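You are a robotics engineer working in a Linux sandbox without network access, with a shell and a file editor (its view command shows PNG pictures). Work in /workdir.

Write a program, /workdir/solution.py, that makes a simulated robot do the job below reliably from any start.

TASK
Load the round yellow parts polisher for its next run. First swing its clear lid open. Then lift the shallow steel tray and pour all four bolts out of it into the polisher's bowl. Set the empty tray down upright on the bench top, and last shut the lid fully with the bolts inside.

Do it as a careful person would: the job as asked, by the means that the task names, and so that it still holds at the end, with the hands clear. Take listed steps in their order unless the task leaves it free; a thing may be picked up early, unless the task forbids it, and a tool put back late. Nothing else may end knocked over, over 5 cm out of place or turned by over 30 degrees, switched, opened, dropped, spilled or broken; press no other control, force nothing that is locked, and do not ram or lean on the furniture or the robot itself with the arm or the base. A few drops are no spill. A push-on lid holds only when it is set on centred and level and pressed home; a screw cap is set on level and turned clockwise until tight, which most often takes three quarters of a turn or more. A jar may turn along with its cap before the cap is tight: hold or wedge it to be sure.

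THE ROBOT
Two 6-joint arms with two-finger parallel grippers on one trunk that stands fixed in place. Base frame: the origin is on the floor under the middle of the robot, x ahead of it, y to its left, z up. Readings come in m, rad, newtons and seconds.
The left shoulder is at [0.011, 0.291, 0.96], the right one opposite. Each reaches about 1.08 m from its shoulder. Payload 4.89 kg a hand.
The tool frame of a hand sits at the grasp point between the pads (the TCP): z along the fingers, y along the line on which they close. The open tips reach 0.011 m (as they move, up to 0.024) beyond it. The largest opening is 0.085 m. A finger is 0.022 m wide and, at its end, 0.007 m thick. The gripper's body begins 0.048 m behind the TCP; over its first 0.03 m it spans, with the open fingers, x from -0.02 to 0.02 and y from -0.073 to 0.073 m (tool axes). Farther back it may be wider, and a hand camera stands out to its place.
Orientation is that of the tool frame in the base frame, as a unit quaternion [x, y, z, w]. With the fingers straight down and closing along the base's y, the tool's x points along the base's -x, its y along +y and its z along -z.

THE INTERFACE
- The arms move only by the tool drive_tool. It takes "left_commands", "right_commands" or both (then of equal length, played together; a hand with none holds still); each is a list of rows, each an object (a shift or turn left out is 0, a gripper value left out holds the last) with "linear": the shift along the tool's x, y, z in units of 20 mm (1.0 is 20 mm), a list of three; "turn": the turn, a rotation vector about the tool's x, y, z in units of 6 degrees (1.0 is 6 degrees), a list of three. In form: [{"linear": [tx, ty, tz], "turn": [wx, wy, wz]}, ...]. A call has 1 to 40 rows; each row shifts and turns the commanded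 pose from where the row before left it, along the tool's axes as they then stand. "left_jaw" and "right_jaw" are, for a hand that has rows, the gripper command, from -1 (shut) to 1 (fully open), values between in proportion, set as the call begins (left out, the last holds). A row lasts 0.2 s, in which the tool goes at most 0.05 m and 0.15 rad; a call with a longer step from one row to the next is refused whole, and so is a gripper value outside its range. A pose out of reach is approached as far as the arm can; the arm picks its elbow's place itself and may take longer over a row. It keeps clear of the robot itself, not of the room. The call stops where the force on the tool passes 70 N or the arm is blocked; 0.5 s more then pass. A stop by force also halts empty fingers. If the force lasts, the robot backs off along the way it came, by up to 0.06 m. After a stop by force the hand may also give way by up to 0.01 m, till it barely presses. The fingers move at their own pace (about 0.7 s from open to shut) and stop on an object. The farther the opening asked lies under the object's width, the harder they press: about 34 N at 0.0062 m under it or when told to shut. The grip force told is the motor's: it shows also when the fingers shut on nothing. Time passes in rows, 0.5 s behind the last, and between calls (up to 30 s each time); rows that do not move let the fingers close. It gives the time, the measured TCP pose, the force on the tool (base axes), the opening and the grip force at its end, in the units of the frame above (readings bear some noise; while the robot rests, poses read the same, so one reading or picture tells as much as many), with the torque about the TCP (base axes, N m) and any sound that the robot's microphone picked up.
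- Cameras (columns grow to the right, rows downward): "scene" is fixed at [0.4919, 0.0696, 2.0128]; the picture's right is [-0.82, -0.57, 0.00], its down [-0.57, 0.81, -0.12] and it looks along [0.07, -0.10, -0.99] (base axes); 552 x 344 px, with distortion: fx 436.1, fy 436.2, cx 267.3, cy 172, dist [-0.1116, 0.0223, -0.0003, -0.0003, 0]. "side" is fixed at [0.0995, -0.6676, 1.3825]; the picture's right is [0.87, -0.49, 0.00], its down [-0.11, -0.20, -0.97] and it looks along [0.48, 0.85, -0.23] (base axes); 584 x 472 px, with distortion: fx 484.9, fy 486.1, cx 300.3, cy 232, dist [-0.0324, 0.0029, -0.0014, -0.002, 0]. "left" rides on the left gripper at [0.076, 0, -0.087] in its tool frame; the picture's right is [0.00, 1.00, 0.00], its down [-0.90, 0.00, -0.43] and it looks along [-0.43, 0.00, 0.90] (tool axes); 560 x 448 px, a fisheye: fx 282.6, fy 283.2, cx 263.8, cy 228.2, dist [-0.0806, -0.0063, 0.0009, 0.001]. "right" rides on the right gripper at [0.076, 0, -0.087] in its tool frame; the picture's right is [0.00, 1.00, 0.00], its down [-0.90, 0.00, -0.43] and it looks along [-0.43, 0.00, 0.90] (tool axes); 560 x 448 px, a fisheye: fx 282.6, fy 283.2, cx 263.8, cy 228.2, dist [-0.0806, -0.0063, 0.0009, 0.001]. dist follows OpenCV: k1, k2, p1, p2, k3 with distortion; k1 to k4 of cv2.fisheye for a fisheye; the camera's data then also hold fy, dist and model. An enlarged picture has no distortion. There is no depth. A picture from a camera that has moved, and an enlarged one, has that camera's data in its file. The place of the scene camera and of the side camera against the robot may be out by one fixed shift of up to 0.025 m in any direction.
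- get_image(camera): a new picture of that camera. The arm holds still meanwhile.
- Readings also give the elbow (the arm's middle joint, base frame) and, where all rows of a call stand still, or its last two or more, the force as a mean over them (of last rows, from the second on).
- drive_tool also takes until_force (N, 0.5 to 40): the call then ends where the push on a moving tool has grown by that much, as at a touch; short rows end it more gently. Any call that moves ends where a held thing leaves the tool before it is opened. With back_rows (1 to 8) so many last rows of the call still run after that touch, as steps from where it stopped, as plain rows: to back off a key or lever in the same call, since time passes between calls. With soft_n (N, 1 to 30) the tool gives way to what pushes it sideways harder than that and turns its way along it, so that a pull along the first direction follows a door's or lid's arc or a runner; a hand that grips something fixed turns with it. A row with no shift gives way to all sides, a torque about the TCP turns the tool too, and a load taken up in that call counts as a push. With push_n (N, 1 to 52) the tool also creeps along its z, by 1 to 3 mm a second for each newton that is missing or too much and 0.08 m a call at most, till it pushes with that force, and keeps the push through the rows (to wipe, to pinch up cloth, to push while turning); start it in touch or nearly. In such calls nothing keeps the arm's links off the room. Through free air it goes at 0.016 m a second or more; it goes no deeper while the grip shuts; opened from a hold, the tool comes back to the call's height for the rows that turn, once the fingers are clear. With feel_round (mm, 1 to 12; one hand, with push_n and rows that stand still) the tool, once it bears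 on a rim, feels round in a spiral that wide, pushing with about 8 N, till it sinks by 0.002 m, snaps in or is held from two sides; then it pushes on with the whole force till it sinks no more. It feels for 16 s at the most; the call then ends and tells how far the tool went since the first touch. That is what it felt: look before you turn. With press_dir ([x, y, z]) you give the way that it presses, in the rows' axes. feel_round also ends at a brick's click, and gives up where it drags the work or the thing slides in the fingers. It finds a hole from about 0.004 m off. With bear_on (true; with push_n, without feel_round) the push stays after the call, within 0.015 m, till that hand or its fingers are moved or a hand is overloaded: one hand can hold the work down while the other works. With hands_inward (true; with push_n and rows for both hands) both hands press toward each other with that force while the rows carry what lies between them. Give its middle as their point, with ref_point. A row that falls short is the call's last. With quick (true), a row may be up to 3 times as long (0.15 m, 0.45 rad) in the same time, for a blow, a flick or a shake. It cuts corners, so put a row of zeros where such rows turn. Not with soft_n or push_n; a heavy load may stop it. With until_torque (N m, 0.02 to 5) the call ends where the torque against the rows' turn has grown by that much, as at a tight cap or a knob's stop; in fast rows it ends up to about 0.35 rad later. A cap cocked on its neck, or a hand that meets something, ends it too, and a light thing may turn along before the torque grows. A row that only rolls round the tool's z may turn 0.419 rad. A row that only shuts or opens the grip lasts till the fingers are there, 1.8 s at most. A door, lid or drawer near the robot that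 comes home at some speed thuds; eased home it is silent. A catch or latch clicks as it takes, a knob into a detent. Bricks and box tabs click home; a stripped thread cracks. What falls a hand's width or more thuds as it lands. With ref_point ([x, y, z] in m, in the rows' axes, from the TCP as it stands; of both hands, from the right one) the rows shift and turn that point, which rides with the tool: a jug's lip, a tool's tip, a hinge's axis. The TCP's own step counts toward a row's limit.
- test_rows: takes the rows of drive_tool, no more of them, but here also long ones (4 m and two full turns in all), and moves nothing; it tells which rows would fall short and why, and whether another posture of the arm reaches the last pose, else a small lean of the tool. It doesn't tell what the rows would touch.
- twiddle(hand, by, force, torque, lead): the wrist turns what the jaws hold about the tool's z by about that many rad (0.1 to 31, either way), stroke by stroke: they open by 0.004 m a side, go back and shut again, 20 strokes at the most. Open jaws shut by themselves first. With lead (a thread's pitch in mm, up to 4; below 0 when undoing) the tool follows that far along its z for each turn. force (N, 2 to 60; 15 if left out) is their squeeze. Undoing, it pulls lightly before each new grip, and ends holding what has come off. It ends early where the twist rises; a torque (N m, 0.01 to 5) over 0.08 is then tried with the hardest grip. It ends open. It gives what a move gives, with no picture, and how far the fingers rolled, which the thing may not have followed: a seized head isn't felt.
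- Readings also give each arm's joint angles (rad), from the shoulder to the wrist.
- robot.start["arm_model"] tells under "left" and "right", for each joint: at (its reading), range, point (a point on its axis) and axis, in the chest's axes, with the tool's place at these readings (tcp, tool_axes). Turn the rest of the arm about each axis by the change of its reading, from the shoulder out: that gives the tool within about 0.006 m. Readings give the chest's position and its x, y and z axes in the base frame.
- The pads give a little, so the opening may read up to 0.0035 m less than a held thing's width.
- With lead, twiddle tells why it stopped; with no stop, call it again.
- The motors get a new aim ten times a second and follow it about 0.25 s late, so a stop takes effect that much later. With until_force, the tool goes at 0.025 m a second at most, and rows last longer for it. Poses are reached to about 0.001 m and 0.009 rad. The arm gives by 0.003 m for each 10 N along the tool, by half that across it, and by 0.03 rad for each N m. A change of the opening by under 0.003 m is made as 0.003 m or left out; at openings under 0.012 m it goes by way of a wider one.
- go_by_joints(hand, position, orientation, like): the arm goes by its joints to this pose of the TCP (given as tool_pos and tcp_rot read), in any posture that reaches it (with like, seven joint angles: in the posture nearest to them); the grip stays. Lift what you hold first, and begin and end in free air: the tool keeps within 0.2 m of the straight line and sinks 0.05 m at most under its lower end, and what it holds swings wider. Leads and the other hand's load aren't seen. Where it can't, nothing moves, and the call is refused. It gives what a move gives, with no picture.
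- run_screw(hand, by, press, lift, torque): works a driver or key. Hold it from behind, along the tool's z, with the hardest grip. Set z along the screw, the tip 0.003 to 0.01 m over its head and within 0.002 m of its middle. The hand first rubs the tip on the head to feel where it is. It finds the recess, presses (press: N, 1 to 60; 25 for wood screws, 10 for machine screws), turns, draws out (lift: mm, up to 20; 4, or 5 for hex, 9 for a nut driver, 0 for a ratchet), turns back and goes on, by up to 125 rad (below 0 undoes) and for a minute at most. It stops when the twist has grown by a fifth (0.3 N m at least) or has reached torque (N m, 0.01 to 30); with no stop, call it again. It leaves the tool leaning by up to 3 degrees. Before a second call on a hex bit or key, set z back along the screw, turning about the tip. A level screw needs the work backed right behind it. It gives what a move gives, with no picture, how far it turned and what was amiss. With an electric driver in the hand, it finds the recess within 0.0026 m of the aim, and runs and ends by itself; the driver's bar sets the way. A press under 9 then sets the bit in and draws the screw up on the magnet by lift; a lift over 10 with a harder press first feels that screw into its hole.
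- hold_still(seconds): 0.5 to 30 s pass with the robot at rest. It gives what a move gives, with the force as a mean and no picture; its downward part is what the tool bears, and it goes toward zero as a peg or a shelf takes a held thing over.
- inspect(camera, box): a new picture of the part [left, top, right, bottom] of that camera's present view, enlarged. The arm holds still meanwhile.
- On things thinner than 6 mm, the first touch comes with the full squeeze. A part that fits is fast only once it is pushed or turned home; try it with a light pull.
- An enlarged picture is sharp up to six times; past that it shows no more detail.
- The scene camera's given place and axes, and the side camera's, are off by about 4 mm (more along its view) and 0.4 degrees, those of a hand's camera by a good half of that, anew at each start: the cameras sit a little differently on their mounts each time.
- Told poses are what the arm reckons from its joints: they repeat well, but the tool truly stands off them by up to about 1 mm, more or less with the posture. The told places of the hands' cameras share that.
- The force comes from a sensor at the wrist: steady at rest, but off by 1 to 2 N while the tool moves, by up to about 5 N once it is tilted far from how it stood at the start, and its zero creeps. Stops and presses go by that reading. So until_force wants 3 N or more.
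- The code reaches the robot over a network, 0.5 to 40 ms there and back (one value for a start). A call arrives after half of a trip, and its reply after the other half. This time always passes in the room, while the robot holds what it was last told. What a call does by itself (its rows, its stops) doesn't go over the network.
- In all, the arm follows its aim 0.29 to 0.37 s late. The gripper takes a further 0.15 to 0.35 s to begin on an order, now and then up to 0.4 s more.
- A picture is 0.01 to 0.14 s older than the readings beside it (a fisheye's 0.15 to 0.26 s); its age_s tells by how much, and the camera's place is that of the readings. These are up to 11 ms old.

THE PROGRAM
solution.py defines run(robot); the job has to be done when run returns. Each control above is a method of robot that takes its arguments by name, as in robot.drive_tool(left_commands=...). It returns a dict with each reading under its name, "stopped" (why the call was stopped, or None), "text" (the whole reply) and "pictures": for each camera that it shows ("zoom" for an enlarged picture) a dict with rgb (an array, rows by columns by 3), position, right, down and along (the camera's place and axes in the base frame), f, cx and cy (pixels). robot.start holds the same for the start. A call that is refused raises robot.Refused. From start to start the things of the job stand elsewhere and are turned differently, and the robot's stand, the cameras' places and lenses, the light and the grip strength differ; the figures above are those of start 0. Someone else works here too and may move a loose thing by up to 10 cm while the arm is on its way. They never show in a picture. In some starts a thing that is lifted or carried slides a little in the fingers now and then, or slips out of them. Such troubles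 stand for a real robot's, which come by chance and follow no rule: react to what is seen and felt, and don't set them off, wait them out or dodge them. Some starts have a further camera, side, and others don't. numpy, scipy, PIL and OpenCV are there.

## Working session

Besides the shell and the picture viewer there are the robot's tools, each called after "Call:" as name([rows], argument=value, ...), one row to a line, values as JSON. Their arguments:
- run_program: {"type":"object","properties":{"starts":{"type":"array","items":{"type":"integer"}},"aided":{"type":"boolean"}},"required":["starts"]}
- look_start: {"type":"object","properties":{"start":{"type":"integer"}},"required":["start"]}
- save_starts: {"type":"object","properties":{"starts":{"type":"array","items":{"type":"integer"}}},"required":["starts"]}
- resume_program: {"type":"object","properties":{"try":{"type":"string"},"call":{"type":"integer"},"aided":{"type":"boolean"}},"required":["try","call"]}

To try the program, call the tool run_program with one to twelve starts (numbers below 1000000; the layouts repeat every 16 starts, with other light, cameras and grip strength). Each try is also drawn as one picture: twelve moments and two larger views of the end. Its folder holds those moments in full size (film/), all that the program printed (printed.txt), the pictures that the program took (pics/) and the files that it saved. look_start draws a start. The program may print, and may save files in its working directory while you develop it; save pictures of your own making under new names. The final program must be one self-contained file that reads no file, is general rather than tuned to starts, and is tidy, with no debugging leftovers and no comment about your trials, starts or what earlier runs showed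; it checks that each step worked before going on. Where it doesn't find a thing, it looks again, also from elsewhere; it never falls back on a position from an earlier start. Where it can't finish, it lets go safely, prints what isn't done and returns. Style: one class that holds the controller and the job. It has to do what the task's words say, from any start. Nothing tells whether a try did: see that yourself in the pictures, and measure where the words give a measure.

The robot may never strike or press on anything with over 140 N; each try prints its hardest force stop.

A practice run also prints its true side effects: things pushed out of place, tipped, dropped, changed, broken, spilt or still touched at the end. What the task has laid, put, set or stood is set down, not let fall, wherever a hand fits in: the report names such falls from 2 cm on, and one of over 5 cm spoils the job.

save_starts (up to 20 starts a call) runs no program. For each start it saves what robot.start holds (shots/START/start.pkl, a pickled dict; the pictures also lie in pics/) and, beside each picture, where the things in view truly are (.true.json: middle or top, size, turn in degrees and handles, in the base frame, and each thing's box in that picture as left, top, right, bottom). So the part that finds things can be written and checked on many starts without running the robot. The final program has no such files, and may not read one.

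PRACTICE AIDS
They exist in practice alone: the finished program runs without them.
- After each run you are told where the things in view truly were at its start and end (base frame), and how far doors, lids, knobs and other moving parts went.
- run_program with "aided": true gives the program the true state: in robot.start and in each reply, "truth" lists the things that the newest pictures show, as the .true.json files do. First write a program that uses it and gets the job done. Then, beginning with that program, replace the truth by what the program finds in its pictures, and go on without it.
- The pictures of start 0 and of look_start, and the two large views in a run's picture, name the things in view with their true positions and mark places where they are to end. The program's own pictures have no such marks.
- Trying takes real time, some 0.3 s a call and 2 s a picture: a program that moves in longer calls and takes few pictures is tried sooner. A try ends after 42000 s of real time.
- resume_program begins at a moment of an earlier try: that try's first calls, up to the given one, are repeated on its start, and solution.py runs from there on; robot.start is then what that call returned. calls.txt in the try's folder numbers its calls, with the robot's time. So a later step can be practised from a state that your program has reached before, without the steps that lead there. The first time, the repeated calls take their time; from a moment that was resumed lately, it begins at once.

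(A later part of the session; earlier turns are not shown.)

Call:
run_program(starts=[72,73,74,75,76,77,78,79,80,81,82,83])

```text
start 72: the program ran to its end; ended at 277 s after 108 calls; force stops 0; side effects: none; picture: runs/023_start72/film.png
truly, at the start (base frame, m): polisher lid middle [0.711, 0.03, 1.049], turned to -0.0 degrees (shut 0.0, open 95.0); steel parts tray middle [0.449, -0.037, 0.912], turned 129.0 degrees; polisher bowl top [0.72, 0.03, 0.984], turned -90.0 degrees; cover bolt middle [0.504, -0.07, 0.907], turned -141.0 degrees; cover bolt middle [0.49, -0.053, 0.907], turned -135.0 degrees; cover bolt middle [0.476, -0.036, 0.907], turned -141.0 degrees; cover bolt middle [0.462, -0.018, 0.907], turned -135.0 degrees; wash bench top top [0.625, 0.45, 0.9], turned -90.0 degrees
truly, at the end (base frame, m): polisher lid middle [0.711, 0.03, 1.049], turned to -0.0 degrees (shut 0.0, open 95.0); steel parts tray middle [0.488, -0.026, 0.912], turned 129.0 degrees; cover bolt middle [0.695, 0.002, 0.988], turned 14.0 degrees; cover bolt middle [0.679, 0.03, 0.989], turned -93.0 degrees; cover bolt middle [0.669, -0.02, 0.988], turned 152.0 degrees; cover bolt middle [0.675, 0.068, 0.989], turned 155.0 degrees; wash bench top top [0.625, 0.45, 0.9], turned -90.0 degrees
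truly, parts that move: polisher lid turns from 0 (shut) to 95 (open) degrees: -0 at the start, -0 to 94.7 on the way, -0 at the end; polisher switch turns from -12 (shut) to 12 (open) degrees: -12 at the start, -12 to -12 on the way, -12 at the end; polisher disc turns from 0 (shut) to 360 (open) degrees: -0 at the start, -0 to -0 on the way, 0 at the end; ultrasonic start key slides from 0 (shut) to 4 (open) mm: -0 at the start, -0 to -0 on the way, -0 at the end; eight millimetre o-rings drawer slides from 0 (shut) to 115 (open) mm: 0 at the start, 0 to 0 on the way, 0 at the end; eighteen millimetre o-rings drawer slides from 0 (shut) to 115 (open) mm: -0 at the start, -0 to -0 on the way, -0 at the end
The tray isn't empty yet; taking it anew.
Done.

start 73: the program ran to its end; ended at 208 s after 75 calls; force stops 0; side effects: none; picture: runs/023_start73/film.png
truly, at the start (base frame, m): polisher lid middle [0.761, 0.03, 1.049], turned to -0.0 degrees (shut 0.0, open 95.0); steel parts tray middle [0.495, -0.114, 0.912], turned 83.0 degrees; polisher bowl top [0.77, 0.03, 0.984], turned -90.0 degrees; cover bolt middle [0.51, -0.176, 0.907], turned 173.0 degrees; cover bolt middle [0.512, -0.154, 0.907], turned 179.0 degrees; cover bolt middle [0.515, -0.133, 0.907], turned 173.0 degrees; cover bolt middle [0.517, -0.111, 0.907], turned 179.0 degrees; wash bench top top [0.675, 0.45, 0.9], turned -90.0 degrees
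truly, at the end (base frame, m): polisher lid middle [0.761, 0.03, 1.049], turned to -0.0 degrees (shut 0.0, open 95.0); steel parts tray middle [0.532, -0.095, 0.912], turned 83.0 degrees; polisher bowl top [0.77, 0.03, 0.984], turned -90.0 degrees; cover bolt middle [0.75, -0.001, 0.988], turned -88.0 degrees; cover bolt middle [0.741, -0.013, 0.988], turned -89.0 degrees; cover bolt middle [0.782, -0.009, 0.988], turned -119.0 degrees; cover bolt middle [0.783, 0.021, 0.988], turned -123.0 degrees; wash bench top top [0.675, 0.45, 0.9], turned -90.0 degrees
truly, parts that move: polisher lid turns from 0 (shut) to 95 (open) degrees: -0 at the start, -0 to 93 on the way, -0 at the end; polisher switch turns from -12 (shut) to 12 (open) degrees: -12 at the start, -12 to -12 on the way, -12 at the end; polisher disc turns from 0 (shut) to 360 (open) degrees: -0 at the start, -0 to -0 on the way, -0 at the end; ultrasonic start key slides from 0 (shut) to 4 (open) mm: -0 at the start, -0 to -0 on the way, -0 at the end; eight millimetre o-rings drawer slides from 0 (shut) to 115 (open) mm: 0 at the start, 0 to 0 on the way, 0 at the end; eighteen millimetre o-rings drawer slides from 0 (shut) to 115 (open) mm: -0 at the start, -0 to -0 on the way, -0 at the end; twenty millimetre oil seals drawer slides from 0 (shut) to 115 (open) mm: 0 at the start, 0 to 0 on the way, 0 at the end; ten millimetre sump rings drawer slides from 0 (shut) to 115 (open) mm: 0 at the start, 0 to 0 on the way, 0 at the end
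Done.

start 74: the program ran to its end; ended at 209 s after 71 calls; force stops 0; side effects: none; picture: runs/023_start74/film.png
truly, at the start (base frame, m): polisher lid middle [0.811, 0.03, 1.049], turned to -0.0 degrees (shut 0.0, open 95.0); steel parts tray middle [0.536, -0.091, 0.912], turned 151.0 degrees; polisher bowl top [0.82, 0.03, 0.984], turned -90.0 degrees; cover bolt middle [0.599, -0.101, 0.907], turned -119.0 degrees; cover bolt middle [0.58, -0.09, 0.907], turned -113.0 degrees; cover bolt middle [0.561, -0.08, 0.907], turned -119.0 degrees; cover bolt middle [0.541, -0.069, 0.907], turned -113.0 degrees; wash bench top top [0.725, 0.45, 0.9], turned -90.0 degrees
truly, at the end (base frame, m): polisher lid middle [0.811, 0.03, 1.049], turned to -0.0 degrees (shut 0.0, open 95.0); steel parts tray middle [0.573, -0.076, 0.912], turned 153.0 degrees; polisher bowl top [0.82, 0.03, 0.984], turned -90.0 degrees; cover bolt middle [0.816, -0.016, 0.987], turned -9.0 degrees; cover bolt middle [0.874, -0.028, 0.988], turned -143.0 degrees; cover bolt middle [0.796, 0.026, 0.988], turned -131.0 degrees; cover bolt middle [0.803, 0.048, 0.988], turned -114.0 degrees; wash bench top top [0.725, 0.45, 0.9], turned -90.0 degrees
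truly, parts that move: polisher lid turns from 0 (shut) to 95 (open) degrees: -0 at the start, -0 to 92.6 on the way, -0 at the end; polisher switch turns from -12 (shut) to 12 (open) degrees: -12 at the start, -12 to -12 on the way, -12 at the end; polisher disc turns from 0 (shut) to 360 (open) degrees: -0 at the start, -0 to -0 on the way, 0 at the end; ultrasonic start key slides from 0 (shut) to 4 (open) mm: -0 at the start, -0 to -0 on the way, -0 at the end; eight millimetre o-rings drawer slides from 0 (shut) to 115 (open) mm: 0 at the start, 0 to 0 on the way, 0 at the end; eighteen millimetre o-rings drawer slides from 0 (shut) to 115 (open) mm: -0 at the start, -0 to -0 on the way, -0 at the end
Done.

start 75: the program ran to its end; ended at 256 s after 97 calls; force stops 0; side effects: none; picture: runs/023_start75/film.png
truly, at the start (base frame, m): polisher lid middle [0.761, 0.08, 1.049], turned to -0.0 degrees (shut 0.0, open 95.0); steel parts tray middle [0.536, 0.098, 0.912], turned 175.0 degrees; polisher bowl top [0.77, 0.08, 0.984], turned -90.0 degrees; cover bolt middle [0.598, 0.114, 0.907], turned -95.0 degrees; cover bolt middle [0.576, 0.116, 0.907], turned -89.0 degrees; cover bolt middle [0.554, 0.118, 0.907], turned -95.0 degrees; cover bolt middle [0.532, 0.12, 0.907], turned -89.0 degrees; wash bench top top [0.675, 0.5, 0.9], turned -90.0 degrees
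truly, at the end (base frame, m): polisher lid middle [0.761, 0.08, 1.049], turned to -0.0 degrees (shut 0.0, open 95.0); steel parts tray middle [0.536, 0.098, 0.912], turned 174.0 degrees; cover bolt middle [0.778, 0.093, 0.989], turned 0.0 degrees; cover bolt middle [0.772, 0.1, 0.988], turned -180.0 degrees; cover bolt middle [0.728, 0.07, 0.988], turned 57.0 degrees; cover bolt middle [0.792, 0.07, 0.988], turned 23.0 degrees; wash bench top top [0.675, 0.5, 0.9], turned -90.0 degrees
truly, parts that move: polisher lid turns from 0 (shut) to 95 (open) degrees: -0 at the start, -0 to 94.1 on the way, -0 at the end; polisher switch turns from -12 (shut) to 12 (open) degrees: -12 at the start, -12 to -12 on the way, -12 at the end; polisher disc turns from 0 (shut) to 360 (open) degrees: -0 at the start, -0 to -0 on the way, 0 at the end; ultrasonic start key slides from 0 (shut) to 4 (open) mm: -0 at the start, -0 to -0 on the way, -0 at the end; eight millimetre o-rings drawer slides from 0 (shut) to 115 (open) mm: 0 at the start, 0 to 0 on the way, 0 at the end; eighteen millimetre o-rings drawer slides from 0 (shut) to 115 (open) mm: -0 at the start, -0 to -0 on the way, -0 at the end; twenty millimetre oil seals drawer slides from 0 (shut) to 115 (open) mm: 0 at the start, 0 to 0 on the way, 0 at the end
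The tray slipped out of the fingers.
The tray isn't empty yet; taking it anew.
Done.

start 76: the program ran to its end; ended at 355 s after 147 calls; force stops 0; side effects: none; picture: runs/023_start76/film.png
truly, at the start (base frame, m): polisher lid middle [0.761, 0.08, 1.049], turned to -0.0 degrees (shut 0.0, open 95.0); steel parts tray middle [0.506, -0.094, 0.912], turned 9.0 degrees; polisher bowl top [0.77, 0.08, 0.984], turned -90.0 degrees; cover bolt middle [0.45, -0.126, 0.907], turned 99.0 degrees; cover bolt middle [0.472, -0.122, 0.907], turned 105.0 degrees; cover bolt middle [0.494, -0.118, 0.907], turned 99.0 degrees; cover bolt middle [0.516, -0.115, 0.907], turned 105.0 degrees; wash bench top top [0.675, 0.5, 0.9], turned -90.0 degrees
truly, at the end (base frame, m): polisher lid middle [0.761, 0.08, 1.049], turned to -0.0 degrees (shut 0.0, open 95.0); steel parts tray middle [0.538, -0.073, 0.912], turned 10.0 degrees; polisher bowl top [0.77, 0.08, 0.984], turned -90.0 degrees; cover bolt middle [0.841, 0.095, 0.987], turned -11.0 degrees; cover bolt middle [0.804, 0.097, 0.987], turned -119.0 degrees; cover bolt middle [0.835, 0.032, 0.989], turned -116.0 degrees; cover bolt middle [0.712, 0.054, 0.988], turned 67.0 degrees; wash bench top top [0.675, 0.5, 0.9], turned -90.0 degrees
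truly, parts that move: polisher lid turns from 0 (shut) to 95 (open) degrees: -0 at the start, -0 to 94.4 on the way, -0 at the end; polisher switch turns from -12 (shut) to 12 (open) degrees: -12 at the start, -12 to -12 on the way, -12 at the end; polisher disc turns from 0 (shut) to 360 (open) degrees: -0 at the start, -0 to -0 on the way, -0 at the end; ultrasonic start key slides from 0 (shut) to 4 (open) mm: -0 at the start, -0 to -0 on the way, -0 at the end; eight millimetre o-rings drawer slides from 0 (shut) to 115 (open) mm: 0 at the start, 0 to 0 on the way, 0 at the end; eighteen millimetre o-rings drawer slides from 0 (shut) to 115 (open) mm: -0 at the start, -0 to -0 on the way, -0 at the end; twenty millimetre oil seals drawer slides from 0 (shut) to 115 (open) mm: 0 at the start, 0 to 0 on the way, 0 at the end; ten millimetre sump rings drawer slides from 0 (shut) to 115 (open) mm: 0 at the start, 0 to 0 on the way, 0 at the end
The tray isn't empty yet; taking it anew.
The tray isn't empty yet; taking it anew.
Done.

start 77: the program ran to its end; ended at 194 s after 69 calls; force stops 0; side effects: none; picture: runs/023_start77/film.png
truly, at the start (base frame, m): polisher lid middle [0.761, 0.03, 1.049], turned to -0.0 degrees (shut 0.0, open 95.0); steel parts tray middle [0.518, -0.108, 0.912], turned 23.0 degrees; polisher bowl top [0.77, 0.03, 0.984], turned -90.0 degrees; cover bolt middle [0.472, -0.152, 0.907], turned 114.0 degrees; cover bolt middle [0.492, -0.143, 0.907], turned 120.0 degrees; cover bolt middle [0.512, -0.135, 0.907], turned 114.0 degrees; cover bolt middle [0.532, -0.126, 0.907], turned 120.0 degrees; wash bench top top [0.675, 0.45, 0.9], turned -90.0 degrees
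truly, at the end (base frame, m): polisher lid middle [0.761, 0.03, 1.049], turned to -0.0 degrees (shut 0.0, open 95.0); steel parts tray middle [0.548, -0.087, 0.912], turned 23.0 degrees; polisher bowl top [0.77, 0.03, 0.984], turned -90.0 degrees; cover bolt middle [0.741, 0.012, 0.99], turned -118.0 degrees; cover bolt middle [0.735, 0.023, 0.989], turned -105.0 degrees; cover bolt middle [0.754, 0.014, 0.988], turned 123.0 degrees; cover bolt middle [0.714, 0.022, 0.989], turned -145.0 degrees; wash bench top top [0.675, 0.45, 0.9], turned -90.0 degrees
truly, parts that move: polisher lid turns from 0 (shut) to 95 (open) degrees: -0 at the start, -0 to 94.2 on the way, -0 at the end; polisher switch turns from -12 (shut) to 12 (open) degrees: -12 at the start, -12 to -12 on the way, -12 at the end; polisher disc turns from 0 (shut) to 360 (open) degrees: -0 at the start, -0 to -0 on the way, -0 at the end; ultrasonic start key slides from 0 (shut) to 4 (open) mm: -0 at the start, -0 to -0 on the way, -0 at the end; eight millimetre o-rings drawer slides from 0 (shut) to 115 (open) mm: 0 at the start, 0 to 0 on the way, 0 at the end; eighteen millimetre o-rings drawer slides from 0 (shut) to 115 (open) mm: -0 at the start, -0 to -0 on the way, -0 at the end; twenty millimetre oil seals drawer slides from 0 (shut) to 115 (open) mm: 0 at the start, 0 to 0 on the way, 0 at the end; ten millimetre sump rings drawer slides from 0 (shut) to 115 (open) mm: 0 at the start, 0 to 0 on the way, 0 at the end
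Done.

start 78: the program ran to its end; ended at 198 s after 71 calls; force stops 0; side effects: none; picture: runs/023_start78/film.png
truly, at the start (base frame, m): polisher lid middle [0.711, 0.08, 1.049], turned to -0.0 degrees (shut 0.0, open 95.0); steel parts tray middle [0.489, -0.024, 0.912], turned -159.0 degrees; polisher bowl top [0.72, 0.08, 0.984], turned -90.0 degrees; cover bolt middle [0.537, 0.018, 0.907], turned -69.0 degrees; cover bolt middle [0.517, 0.01, 0.907], turned -63.0 degrees; cover bolt middle [0.496, 0.002, 0.907], turned -69.0 degrees; cover bolt middle [0.475, -0.006, 0.907], turned -63.0 degrees; wash bench top top [0.625, 0.5, 0.9], turned -90.0 degrees
truly, at the end (base frame, m): polisher lid middle [0.711, 0.08, 1.049], turned to -0.0 degrees (shut 0.0, open 95.0); steel parts tray middle [0.489, -0.025, 0.912], turned -159.0 degrees; cover bolt middle [0.712, 0.066, 0.988], turned -41.0 degrees; cover bolt middle [0.681, 0.01, 0.988], turned -16.0 degrees; cover bolt middle [0.707, 0.133, 0.988], turned -122.0 degrees; cover bolt middle [0.759, 0.121, 0.988], turned -17.0 degrees; wash bench top top [0.625, 0.5, 0.9], turned -90.0 degrees
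truly, parts that move: polisher lid turns from 0 (shut) to 95 (open) degrees: -0 at the start, -0 to 93.6 on the way, -0 at the end; polisher switch turns from -12 (shut) to 12 (open) degrees: -12 at the start, -12 to -12 on the way, -12 at the end; polisher disc turns from 0 (shut) to 360 (open) degrees: -0 at the start, -0 to -0 on the way, -0 at the end; ultrasonic start key slides from 0 (shut) to 4 (open) mm: -0 at the start, -0 to -0 on the way, -0 at the end; eight millimetre o-rings drawer slides from 0 (shut) to 115 (open) mm: 0 at the start, 0 to 0 on the way, 0 at the end; eighteen millimetre o-rings drawer slides from 0 (shut) to 115 (open) mm: -0 at the start, -0 to -0 on the way, -0 at the end; twenty millimetre oil seals drawer slides from 0 (shut) to 115 (open) mm: 0 at the start, 0 to 0 on the way, 0 at the end; ten millimetre sump rings drawer slides from 0 (shut) to 115 (open) mm: 0 at the start, 0 to 0 on the way, 0 at the end
Done.

start 79: the program ran to its end; ended at 208 s after 75 calls; force stops 0; side effects: none; picture: runs/023_start79/film.png
truly, at the start (base frame, m): polisher lid middle [0.711, 0.08, 1.049], turned to -0.0 degrees (shut 0.0, open 95.0); steel parts tray middle [0.46, -0.033, 0.912], turned 152.0 degrees; polisher bowl top [0.72, 0.08, 0.984], turned -90.0 degrees; cover bolt middle [0.523, -0.042, 0.907], turned -118.0 degrees; cover bolt middle [0.504, -0.031, 0.907], turned -112.0 degrees; cover bolt middle [0.484, -0.021, 0.907], turned -118.0 degrees; cover bolt middle [0.465, -0.011, 0.907], turned -112.0 degrees; wash bench top top [0.625, 0.5, 0.9], turned -90.0 degrees
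truly, at the end (base frame, m): polisher lid middle [0.711, 0.08, 1.049], turned to -0.0 degrees (shut 0.0, open 95.0); steel parts tray middle [0.488, -0.02, 0.912], turned 152.0 degrees; polisher bowl top [0.72, 0.08, 0.984], turned -90.0 degrees; cover bolt middle [0.768, 0.069, 0.989], turned -88.0 degrees; cover bolt middle [0.74, 0.053, 0.988], turned -91.0 degrees; cover bolt middle [0.746, 0.097, 0.988], turned -86.0 degrees; wash bench top top [0.625, 0.5, 0.9], turned -90.0 degrees
truly, parts that move: polisher lid turns from 0 (shut) to 95 (open) degrees: -0 at the start, -0 to 95 on the way, -0 at the end; polisher switch turns from -12 (shut) to 12 (open) degrees: -12 at the start, -12 to -12 on the way, -12 at the end; polisher disc turns from 0 (shut) to 360 (open) degrees: -0 at the start, -0 to -0 on the way, -0 at the end; ultrasonic start key slides from 0 (shut) to 4 (open) mm: -0 at the start, -0 to -0 on the way, -0 at the end; eight millimetre o-rings drawer slides from 0 (shut) to 115 (open) mm: 0 at the start, 0 to 0 on the way, 0 at the end; eighteen millimetre o-rings drawer slides from 0 (shut) to 115 (open) mm: -0 at the start, -0 to -0 on the way, -0 at the end
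Done.

start 80: the program ran to its end; ended at 205 s after 73 calls; force stops 0; side effects: none; picture: runs/023_start80/film.png
truly, at the start (base frame, m): polisher lid middle [0.711, 0.03, 1.049], turned to -0.0 degrees (shut 0.0, open 95.0); steel parts tray middle [0.474, -0.035, 0.912], turned 117.0 degrees; polisher bowl top [0.72, 0.03, 0.984], turned -90.0 degrees; cover bolt middle [0.521, -0.078, 0.907], turned -153.0 degrees; cover bolt middle [0.511, -0.059, 0.907], turned -147.0 degrees; cover bolt middle [0.501, -0.039, 0.907], turned -153.0 degrees; cover bolt middle [0.491, -0.02, 0.907], turned -147.0 degrees; wash bench top top [0.625, 0.45, 0.9], turned -90.0 degrees
truly, at the end (base frame, m): polisher lid middle [0.711, 0.03, 1.049], turned to -0.0 degrees (shut 0.0, open 95.0); steel parts tray middle [0.493, -0.03, 0.912], turned 118.0 degrees; polisher bowl top [0.72, 0.03, 0.984], turned -90.0 degrees; cover bolt middle [0.69, 0.001, 0.988], turned -10.0 degrees; cover bolt middle [0.693, 0.052, 0.988], turned 150.0 degrees; cover bolt middle [0.699, -0.036, 0.989], turned -126.0 degrees; cover bolt middle [0.65, 0.008, 0.987], turned -154.0 degrees; wash bench top top [0.625, 0.45, 0.9], turned -90.0 degrees
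truly, parts that move: polisher lid turns from 0 (shut) to 95 (open) degrees: -0 at the start, -0 to 92.7 on the way, -0 at the end; polisher switch turns from -12 (shut) to 12 (open) degrees: -12 at the start, -12 to -12 on the way, -12 at the end; polisher disc turns from 0 (shut) to 360 (open) degrees: -0 at the start, -0 to -0 on the way, 0 at the end; ultrasonic start key slides from 0 (shut) to 4 (open) mm: -0 at the start, -0 to -0 on the way, -0 at the end; eight millimetre o-rings drawer slides from 0 (shut) to 115 (open) mm: 0 at the start, 0 to 0 on the way, 0 at the end; eighteen millimetre o-rings drawer slides from 0 (shut) to 115 (open) mm: -0 at the start, -0 to -0 on the way, -0 at the end; twenty millimetre oil seals drawer slides from 0 (shut) to 115 (open) mm: 0 at the start, 0 to 0 on the way, 0 at the end
Done.

start 81: the program ran to its end; ended at 206 s after 71 calls; force stops 0; side effects: none; picture: runs/023_start81/film.png
truly, at the start (base frame, m): polisher lid middle [0.761, 0.03, 1.049], turned to -0.0 degrees (shut 0.0, open 95.0); steel parts tray middle [0.496, 0.076, 0.912], turned 169.0 degrees; polisher bowl top [0.77, 0.03, 0.984], turned -90.0 degrees; cover bolt middle [0.559, 0.086, 0.907], turned -101.0 degrees; cover bolt middle [0.537, 0.091, 0.907], turned -95.0 degrees; cover bolt middle [0.516, 0.095, 0.907], turned -101.0 degrees; cover bolt middle [0.494, 0.099, 0.907], turned -95.0 degrees; wash bench top top [0.675, 0.45, 0.9], turned -90.0 degrees
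truly, at the end (base frame, m): polisher lid middle [0.761, 0.03, 1.049], turned to -0.0 degrees (shut 0.0, open 95.0); steel parts tray middle [0.494, 0.076, 0.912], turned 169.0 degrees; cover bolt middle [0.745, -0.011, 0.988], turned -121.0 degrees; cover bolt middle [0.786, -0.009, 0.991], turned -93.0 degrees; cover bolt middle [0.778, -0.015, 0.988], turned -50.0 degrees; cover bolt middle [0.701, 0.037, 0.988], turned 40.0 degrees; wash bench top top [0.675, 0.45, 0.9], turned -90.0 degrees
truly, parts that move: polisher lid turns from 0 (shut) to 95 (open) degrees: -0 at the start, -0 to 93.7 on the way, -0 at the end; polisher switch turns from -12 (shut) to 12 (open) degrees: -12 at the start, -12 to -12 on the way, -12 at the end; polisher disc turns from 0 (shut) to 360 (open) degrees: -0 at the start, -0 to -0 on the way, 0 at the end; ultrasonic start key slides from 0 (shut) to 4 (open) mm: -0 at the start, -0 to -0 on the way, -0 at the end; eight millimetre o-rings drawer slides from 0 (shut) to 115 (open) mm: 0 at the start, 0 to 0 on the way, 0 at the end; eighteen millimetre o-rings drawer slides from 0 (shut) to 115 (open) mm: -0 at the start, -0 to -0 on the way, -0 at the end; twenty millimetre oil seals drawer slides from 0 (shut) to 115 (open) mm: 0 at the start, 0 to 0 on the way, 0 at the end
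Done.

start 82: the program ran to its end; ended at 281 s after 109 calls; force stops 0; side effects: none; picture: runs/023_start82/film.png
truly, at the start (base frame, m): polisher lid middle [0.811, 0.08, 1.049], turned to -0.0 degrees (shut 0.0, open 95.0); steel parts tray middle [0.555, -0.077, 0.912], turned 179.0 degrees; polisher bowl top [0.82, 0.08, 0.984], turned -90.0 degrees; cover bolt middle [0.615, -0.056, 0.907], turned -91.0 degrees; cover bolt middle [0.593, -0.056, 0.907], turned -85.0 degrees; cover bolt middle [0.571, -0.055, 0.907], turned -91.0 degrees; cover bolt middle [0.549, -0.055, 0.907], turned -85.0 degrees; wash bench top top [0.725, 0.5, 0.9], turned -90.0 degrees
truly, at the end (base frame, m): polisher lid middle [0.811, 0.08, 1.049], turned to -0.0 degrees (shut 0.0, open 95.0); steel parts tray middle [0.59, -0.055, 0.912], turned 179.0 degrees; polisher bowl top [0.82, 0.08, 0.984], turned -90.0 degrees; cover bolt middle [0.805, 0.084, 0.988], turned 81.0 degrees; cover bolt middle [0.836, 0.057, 0.988], turned -3.0 degrees; cover bolt middle [0.809, 0.108, 0.988], turned -164.0 degrees; cover bolt middle [0.869, 0.13, 0.988], turned -2.0 degrees; wash bench top top [0.725, 0.5, 0.9], turned -90.0 degrees
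truly, parts that move: polisher lid turns from 0 (shut) to 95 (open) degrees: -0 at the start, -0 to 93.9 on the way, -0 at the end; polisher switch turns from -12 (shut) to 12 (open) degrees: -12 at the start, -12 to -12 on the way, -12 at the end; polisher disc turns from 0 (shut) to 360 (open) degrees: -0 at the start, -0 to -0 on the way, -0 at the end; ultrasonic start key slides from 0 (shut) to 4 (open) mm: -0 at the start, -0 to -0 on the way, -0 at the end; eight millimetre o-rings drawer slides from 0 (shut) to 115 (open) mm: 0 at the start, 0 to 0 on the way, 0 at the end; eighteen millimetre o-rings drawer slides from 0 (shut) to 115 (open) mm: -0 at the start, -0 to -0 on the way, -0 at the end; twenty millimetre oil seals drawer slides from 0 (shut) to 115 (open) mm: 0 at the start, 0 to 0 on the way, 0 at the end; ten millimetre sump rings drawer slides from 0 (shut) to 115 (open) mm: 0 at the start, 0 to 0 on the way, 0 at the end
The tray isn't empty yet; taking it anew.
Done.

start 83: the program ran to its end; ended at 210 s after 73 calls; force stops 0; side effects: none; picture: runs/023_start83/film.png
truly, at the start (base frame, m): polisher lid middle [0.761, 0.08, 1.049], turned to -0.0 degrees (shut 0.0, open 95.0); steel parts tray middle [0.479, -0.004, 0.912], turned 147.0 degrees; polisher bowl top [0.77, 0.08, 0.984], turned -90.0 degrees; cover bolt middle [0.541, -0.019, 0.907], turned -123.0 degrees; cover bolt middle [0.523, -0.006, 0.907], turned -117.0 degrees; cover bolt middle [0.504, 0.006, 0.907], turned -123.0 degrees; cover bolt middle [0.486, 0.018, 0.907], turned -117.0 degrees; wash bench top top [0.675, 0.5, 0.9], turned -90.0 degrees
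truly, at the end (base frame, m): polisher lid middle [0.761, 0.08, 1.049], turned to -0.0 degrees (shut 0.0, open 95.0); steel parts tray middle [0.52, 0.01, 0.912], turned 146.0 degrees; polisher bowl top [0.77, 0.08, 0.984], turned -90.0 degrees; cover bolt middle [0.697, 0.126, 0.987], turned 55.0 degrees; cover bolt middle [0.824, 0.101, 0.988], turned 64.0 degrees; cover bolt middle [0.802, 0.083, 0.989], turned -89.0 degrees; cover bolt middle [0.775, 0.101, 0.989], turned -8.0 degrees; wash bench top top [0.675, 0.5, 0.9], turned -90.0 degrees
truly, parts that move: polisher lid turns from 0 (shut) to 95 (open) degrees: -0 at the start, -0 to 93.2 on the way, -0 at the end; polisher switch turns from -12 (shut) to 12 (open) degrees: -12 at the start, -12 to -12 on the way, -12 at the end; polisher disc turns from 0 (shut) to 360 (open) degrees: -0 at the start, -0 to -0 on the way, -0 at the end; ultrasonic start key slides from 0 (shut) to 4 (open) mm: -0 at the start, -0 to -0 on the way, -0 at the end; eight millimetre o-rings drawer slides from 0 (shut) to 115 (open) mm: 0 at the start, 0 to 0 on the way, 0 at the end; eighteen millimetre o-rings drawer slides from 0 (shut) to 115 (open) mm: -0 at the start, -0 to -0 on the way, -0 at the end
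Done.
```

```bash
cd /workdir && ls runs/023_start79/pics runs/023_start79/film; tail -22 runs/023_start79/calls.txt | cut -c1-160
```

```text
runs/023_start79/film:
00_0s.png
01_14s.png
02_39s.png
03_59s.png
04_72s.png
05_88s.png
06_108s.png
07_125s.png
08_140s.png
09_168s.png
10_193s.png
11_208s.png

runs/023_start79/pics:
000_left.json
000_left.png
000_right.json
000_right.png
000_scene.json
000_scene.png
000_side.json
000_side.png
005_left.json
005_left.png
009_left.json
009_left.png
018_left.json
018_left.png
022_left.json
022_left.png
028_right.json
028_right.png
031_right.json
031_right.png
040_right.json
040_right.png
047_right.json
047_right.png
053_right.json
053_right.png
057_right.json
057_right.png
061_right.json
061_right.png
069_right.json
069_right.png
077_left.json
077_left.png
080_left.json
080_left.png
094_left.json
094_left.png
54 148.5 s hold_still
55 149.4 s drive_tool
56 157.2 s drive_tool
57 158.2 s hold_still
58 158.2 s get_image
59 163.6 s drive_tool
60 164.6 s hold_still
61 164.6 s get_image
62 167.7 s drive_tool
63 171.9 s drive_tool
64 173.4 s drive_tool
65 181.9 s drive_tool
66 190.4 s drive_tool
67 193.0 s drive_tool
68 194.0 s drive_tool
69 195.3 s drive_tool
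70 196.7 s drive_tool
71 197.7 s hold_still
72 197.8 s get_image
73 206.2 s drive_tool
74 207.2 s hold_still
75 208.0 s drive_tool
```

View /workdir/runs/023_start79/film.png

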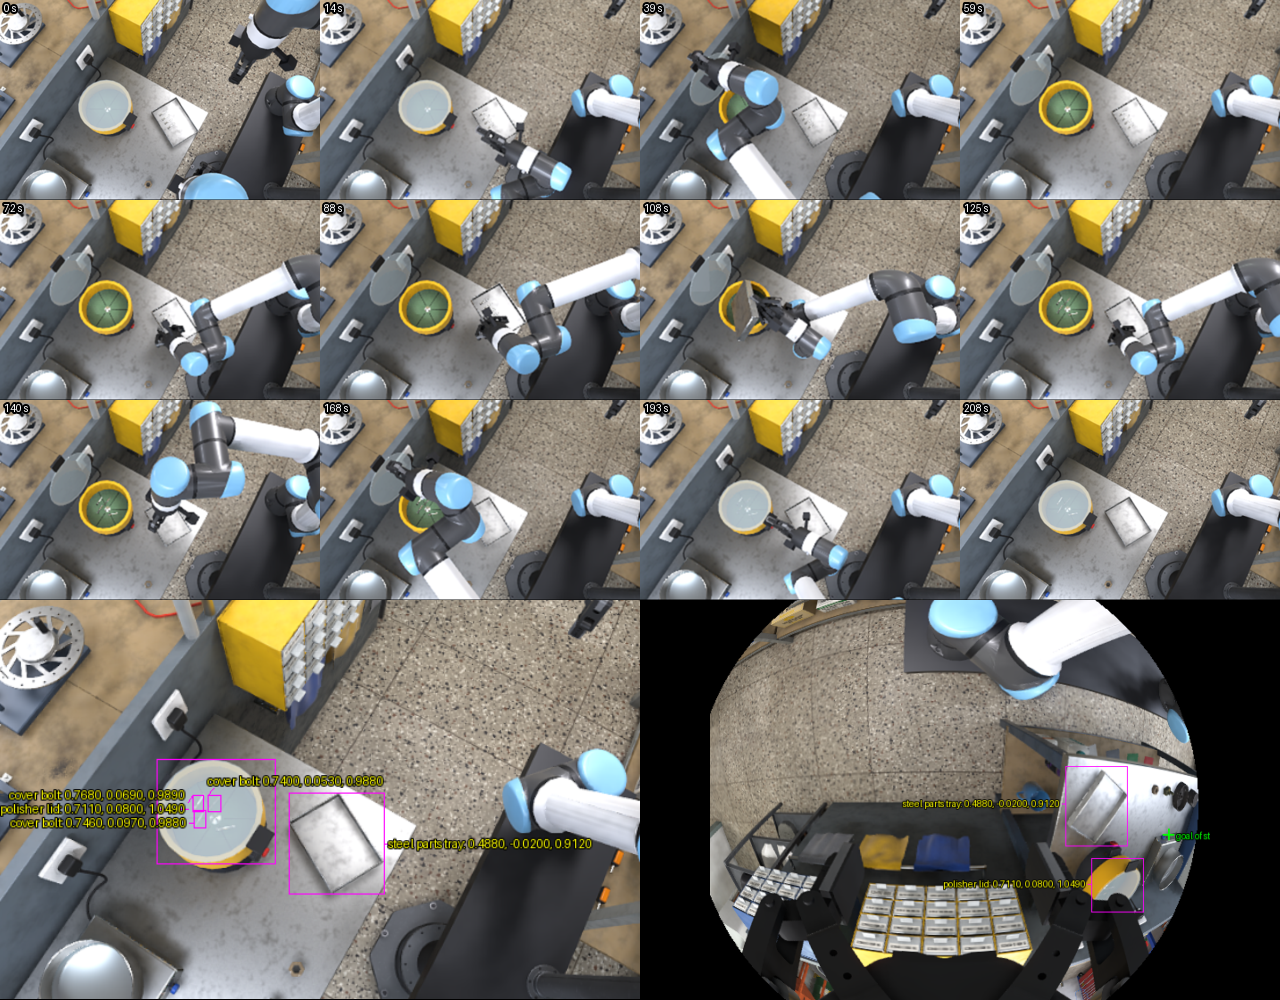

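```bash
cd /workdir && python3 -c "
from PIL import Image
a=Image.open('runs/023_start79/pics/077_left.png').convert('RGB'); a.resize((a.width*2,a.height*2),Image.LANCZOS).save('pics/m.png')"
```

```text
(no output)
```

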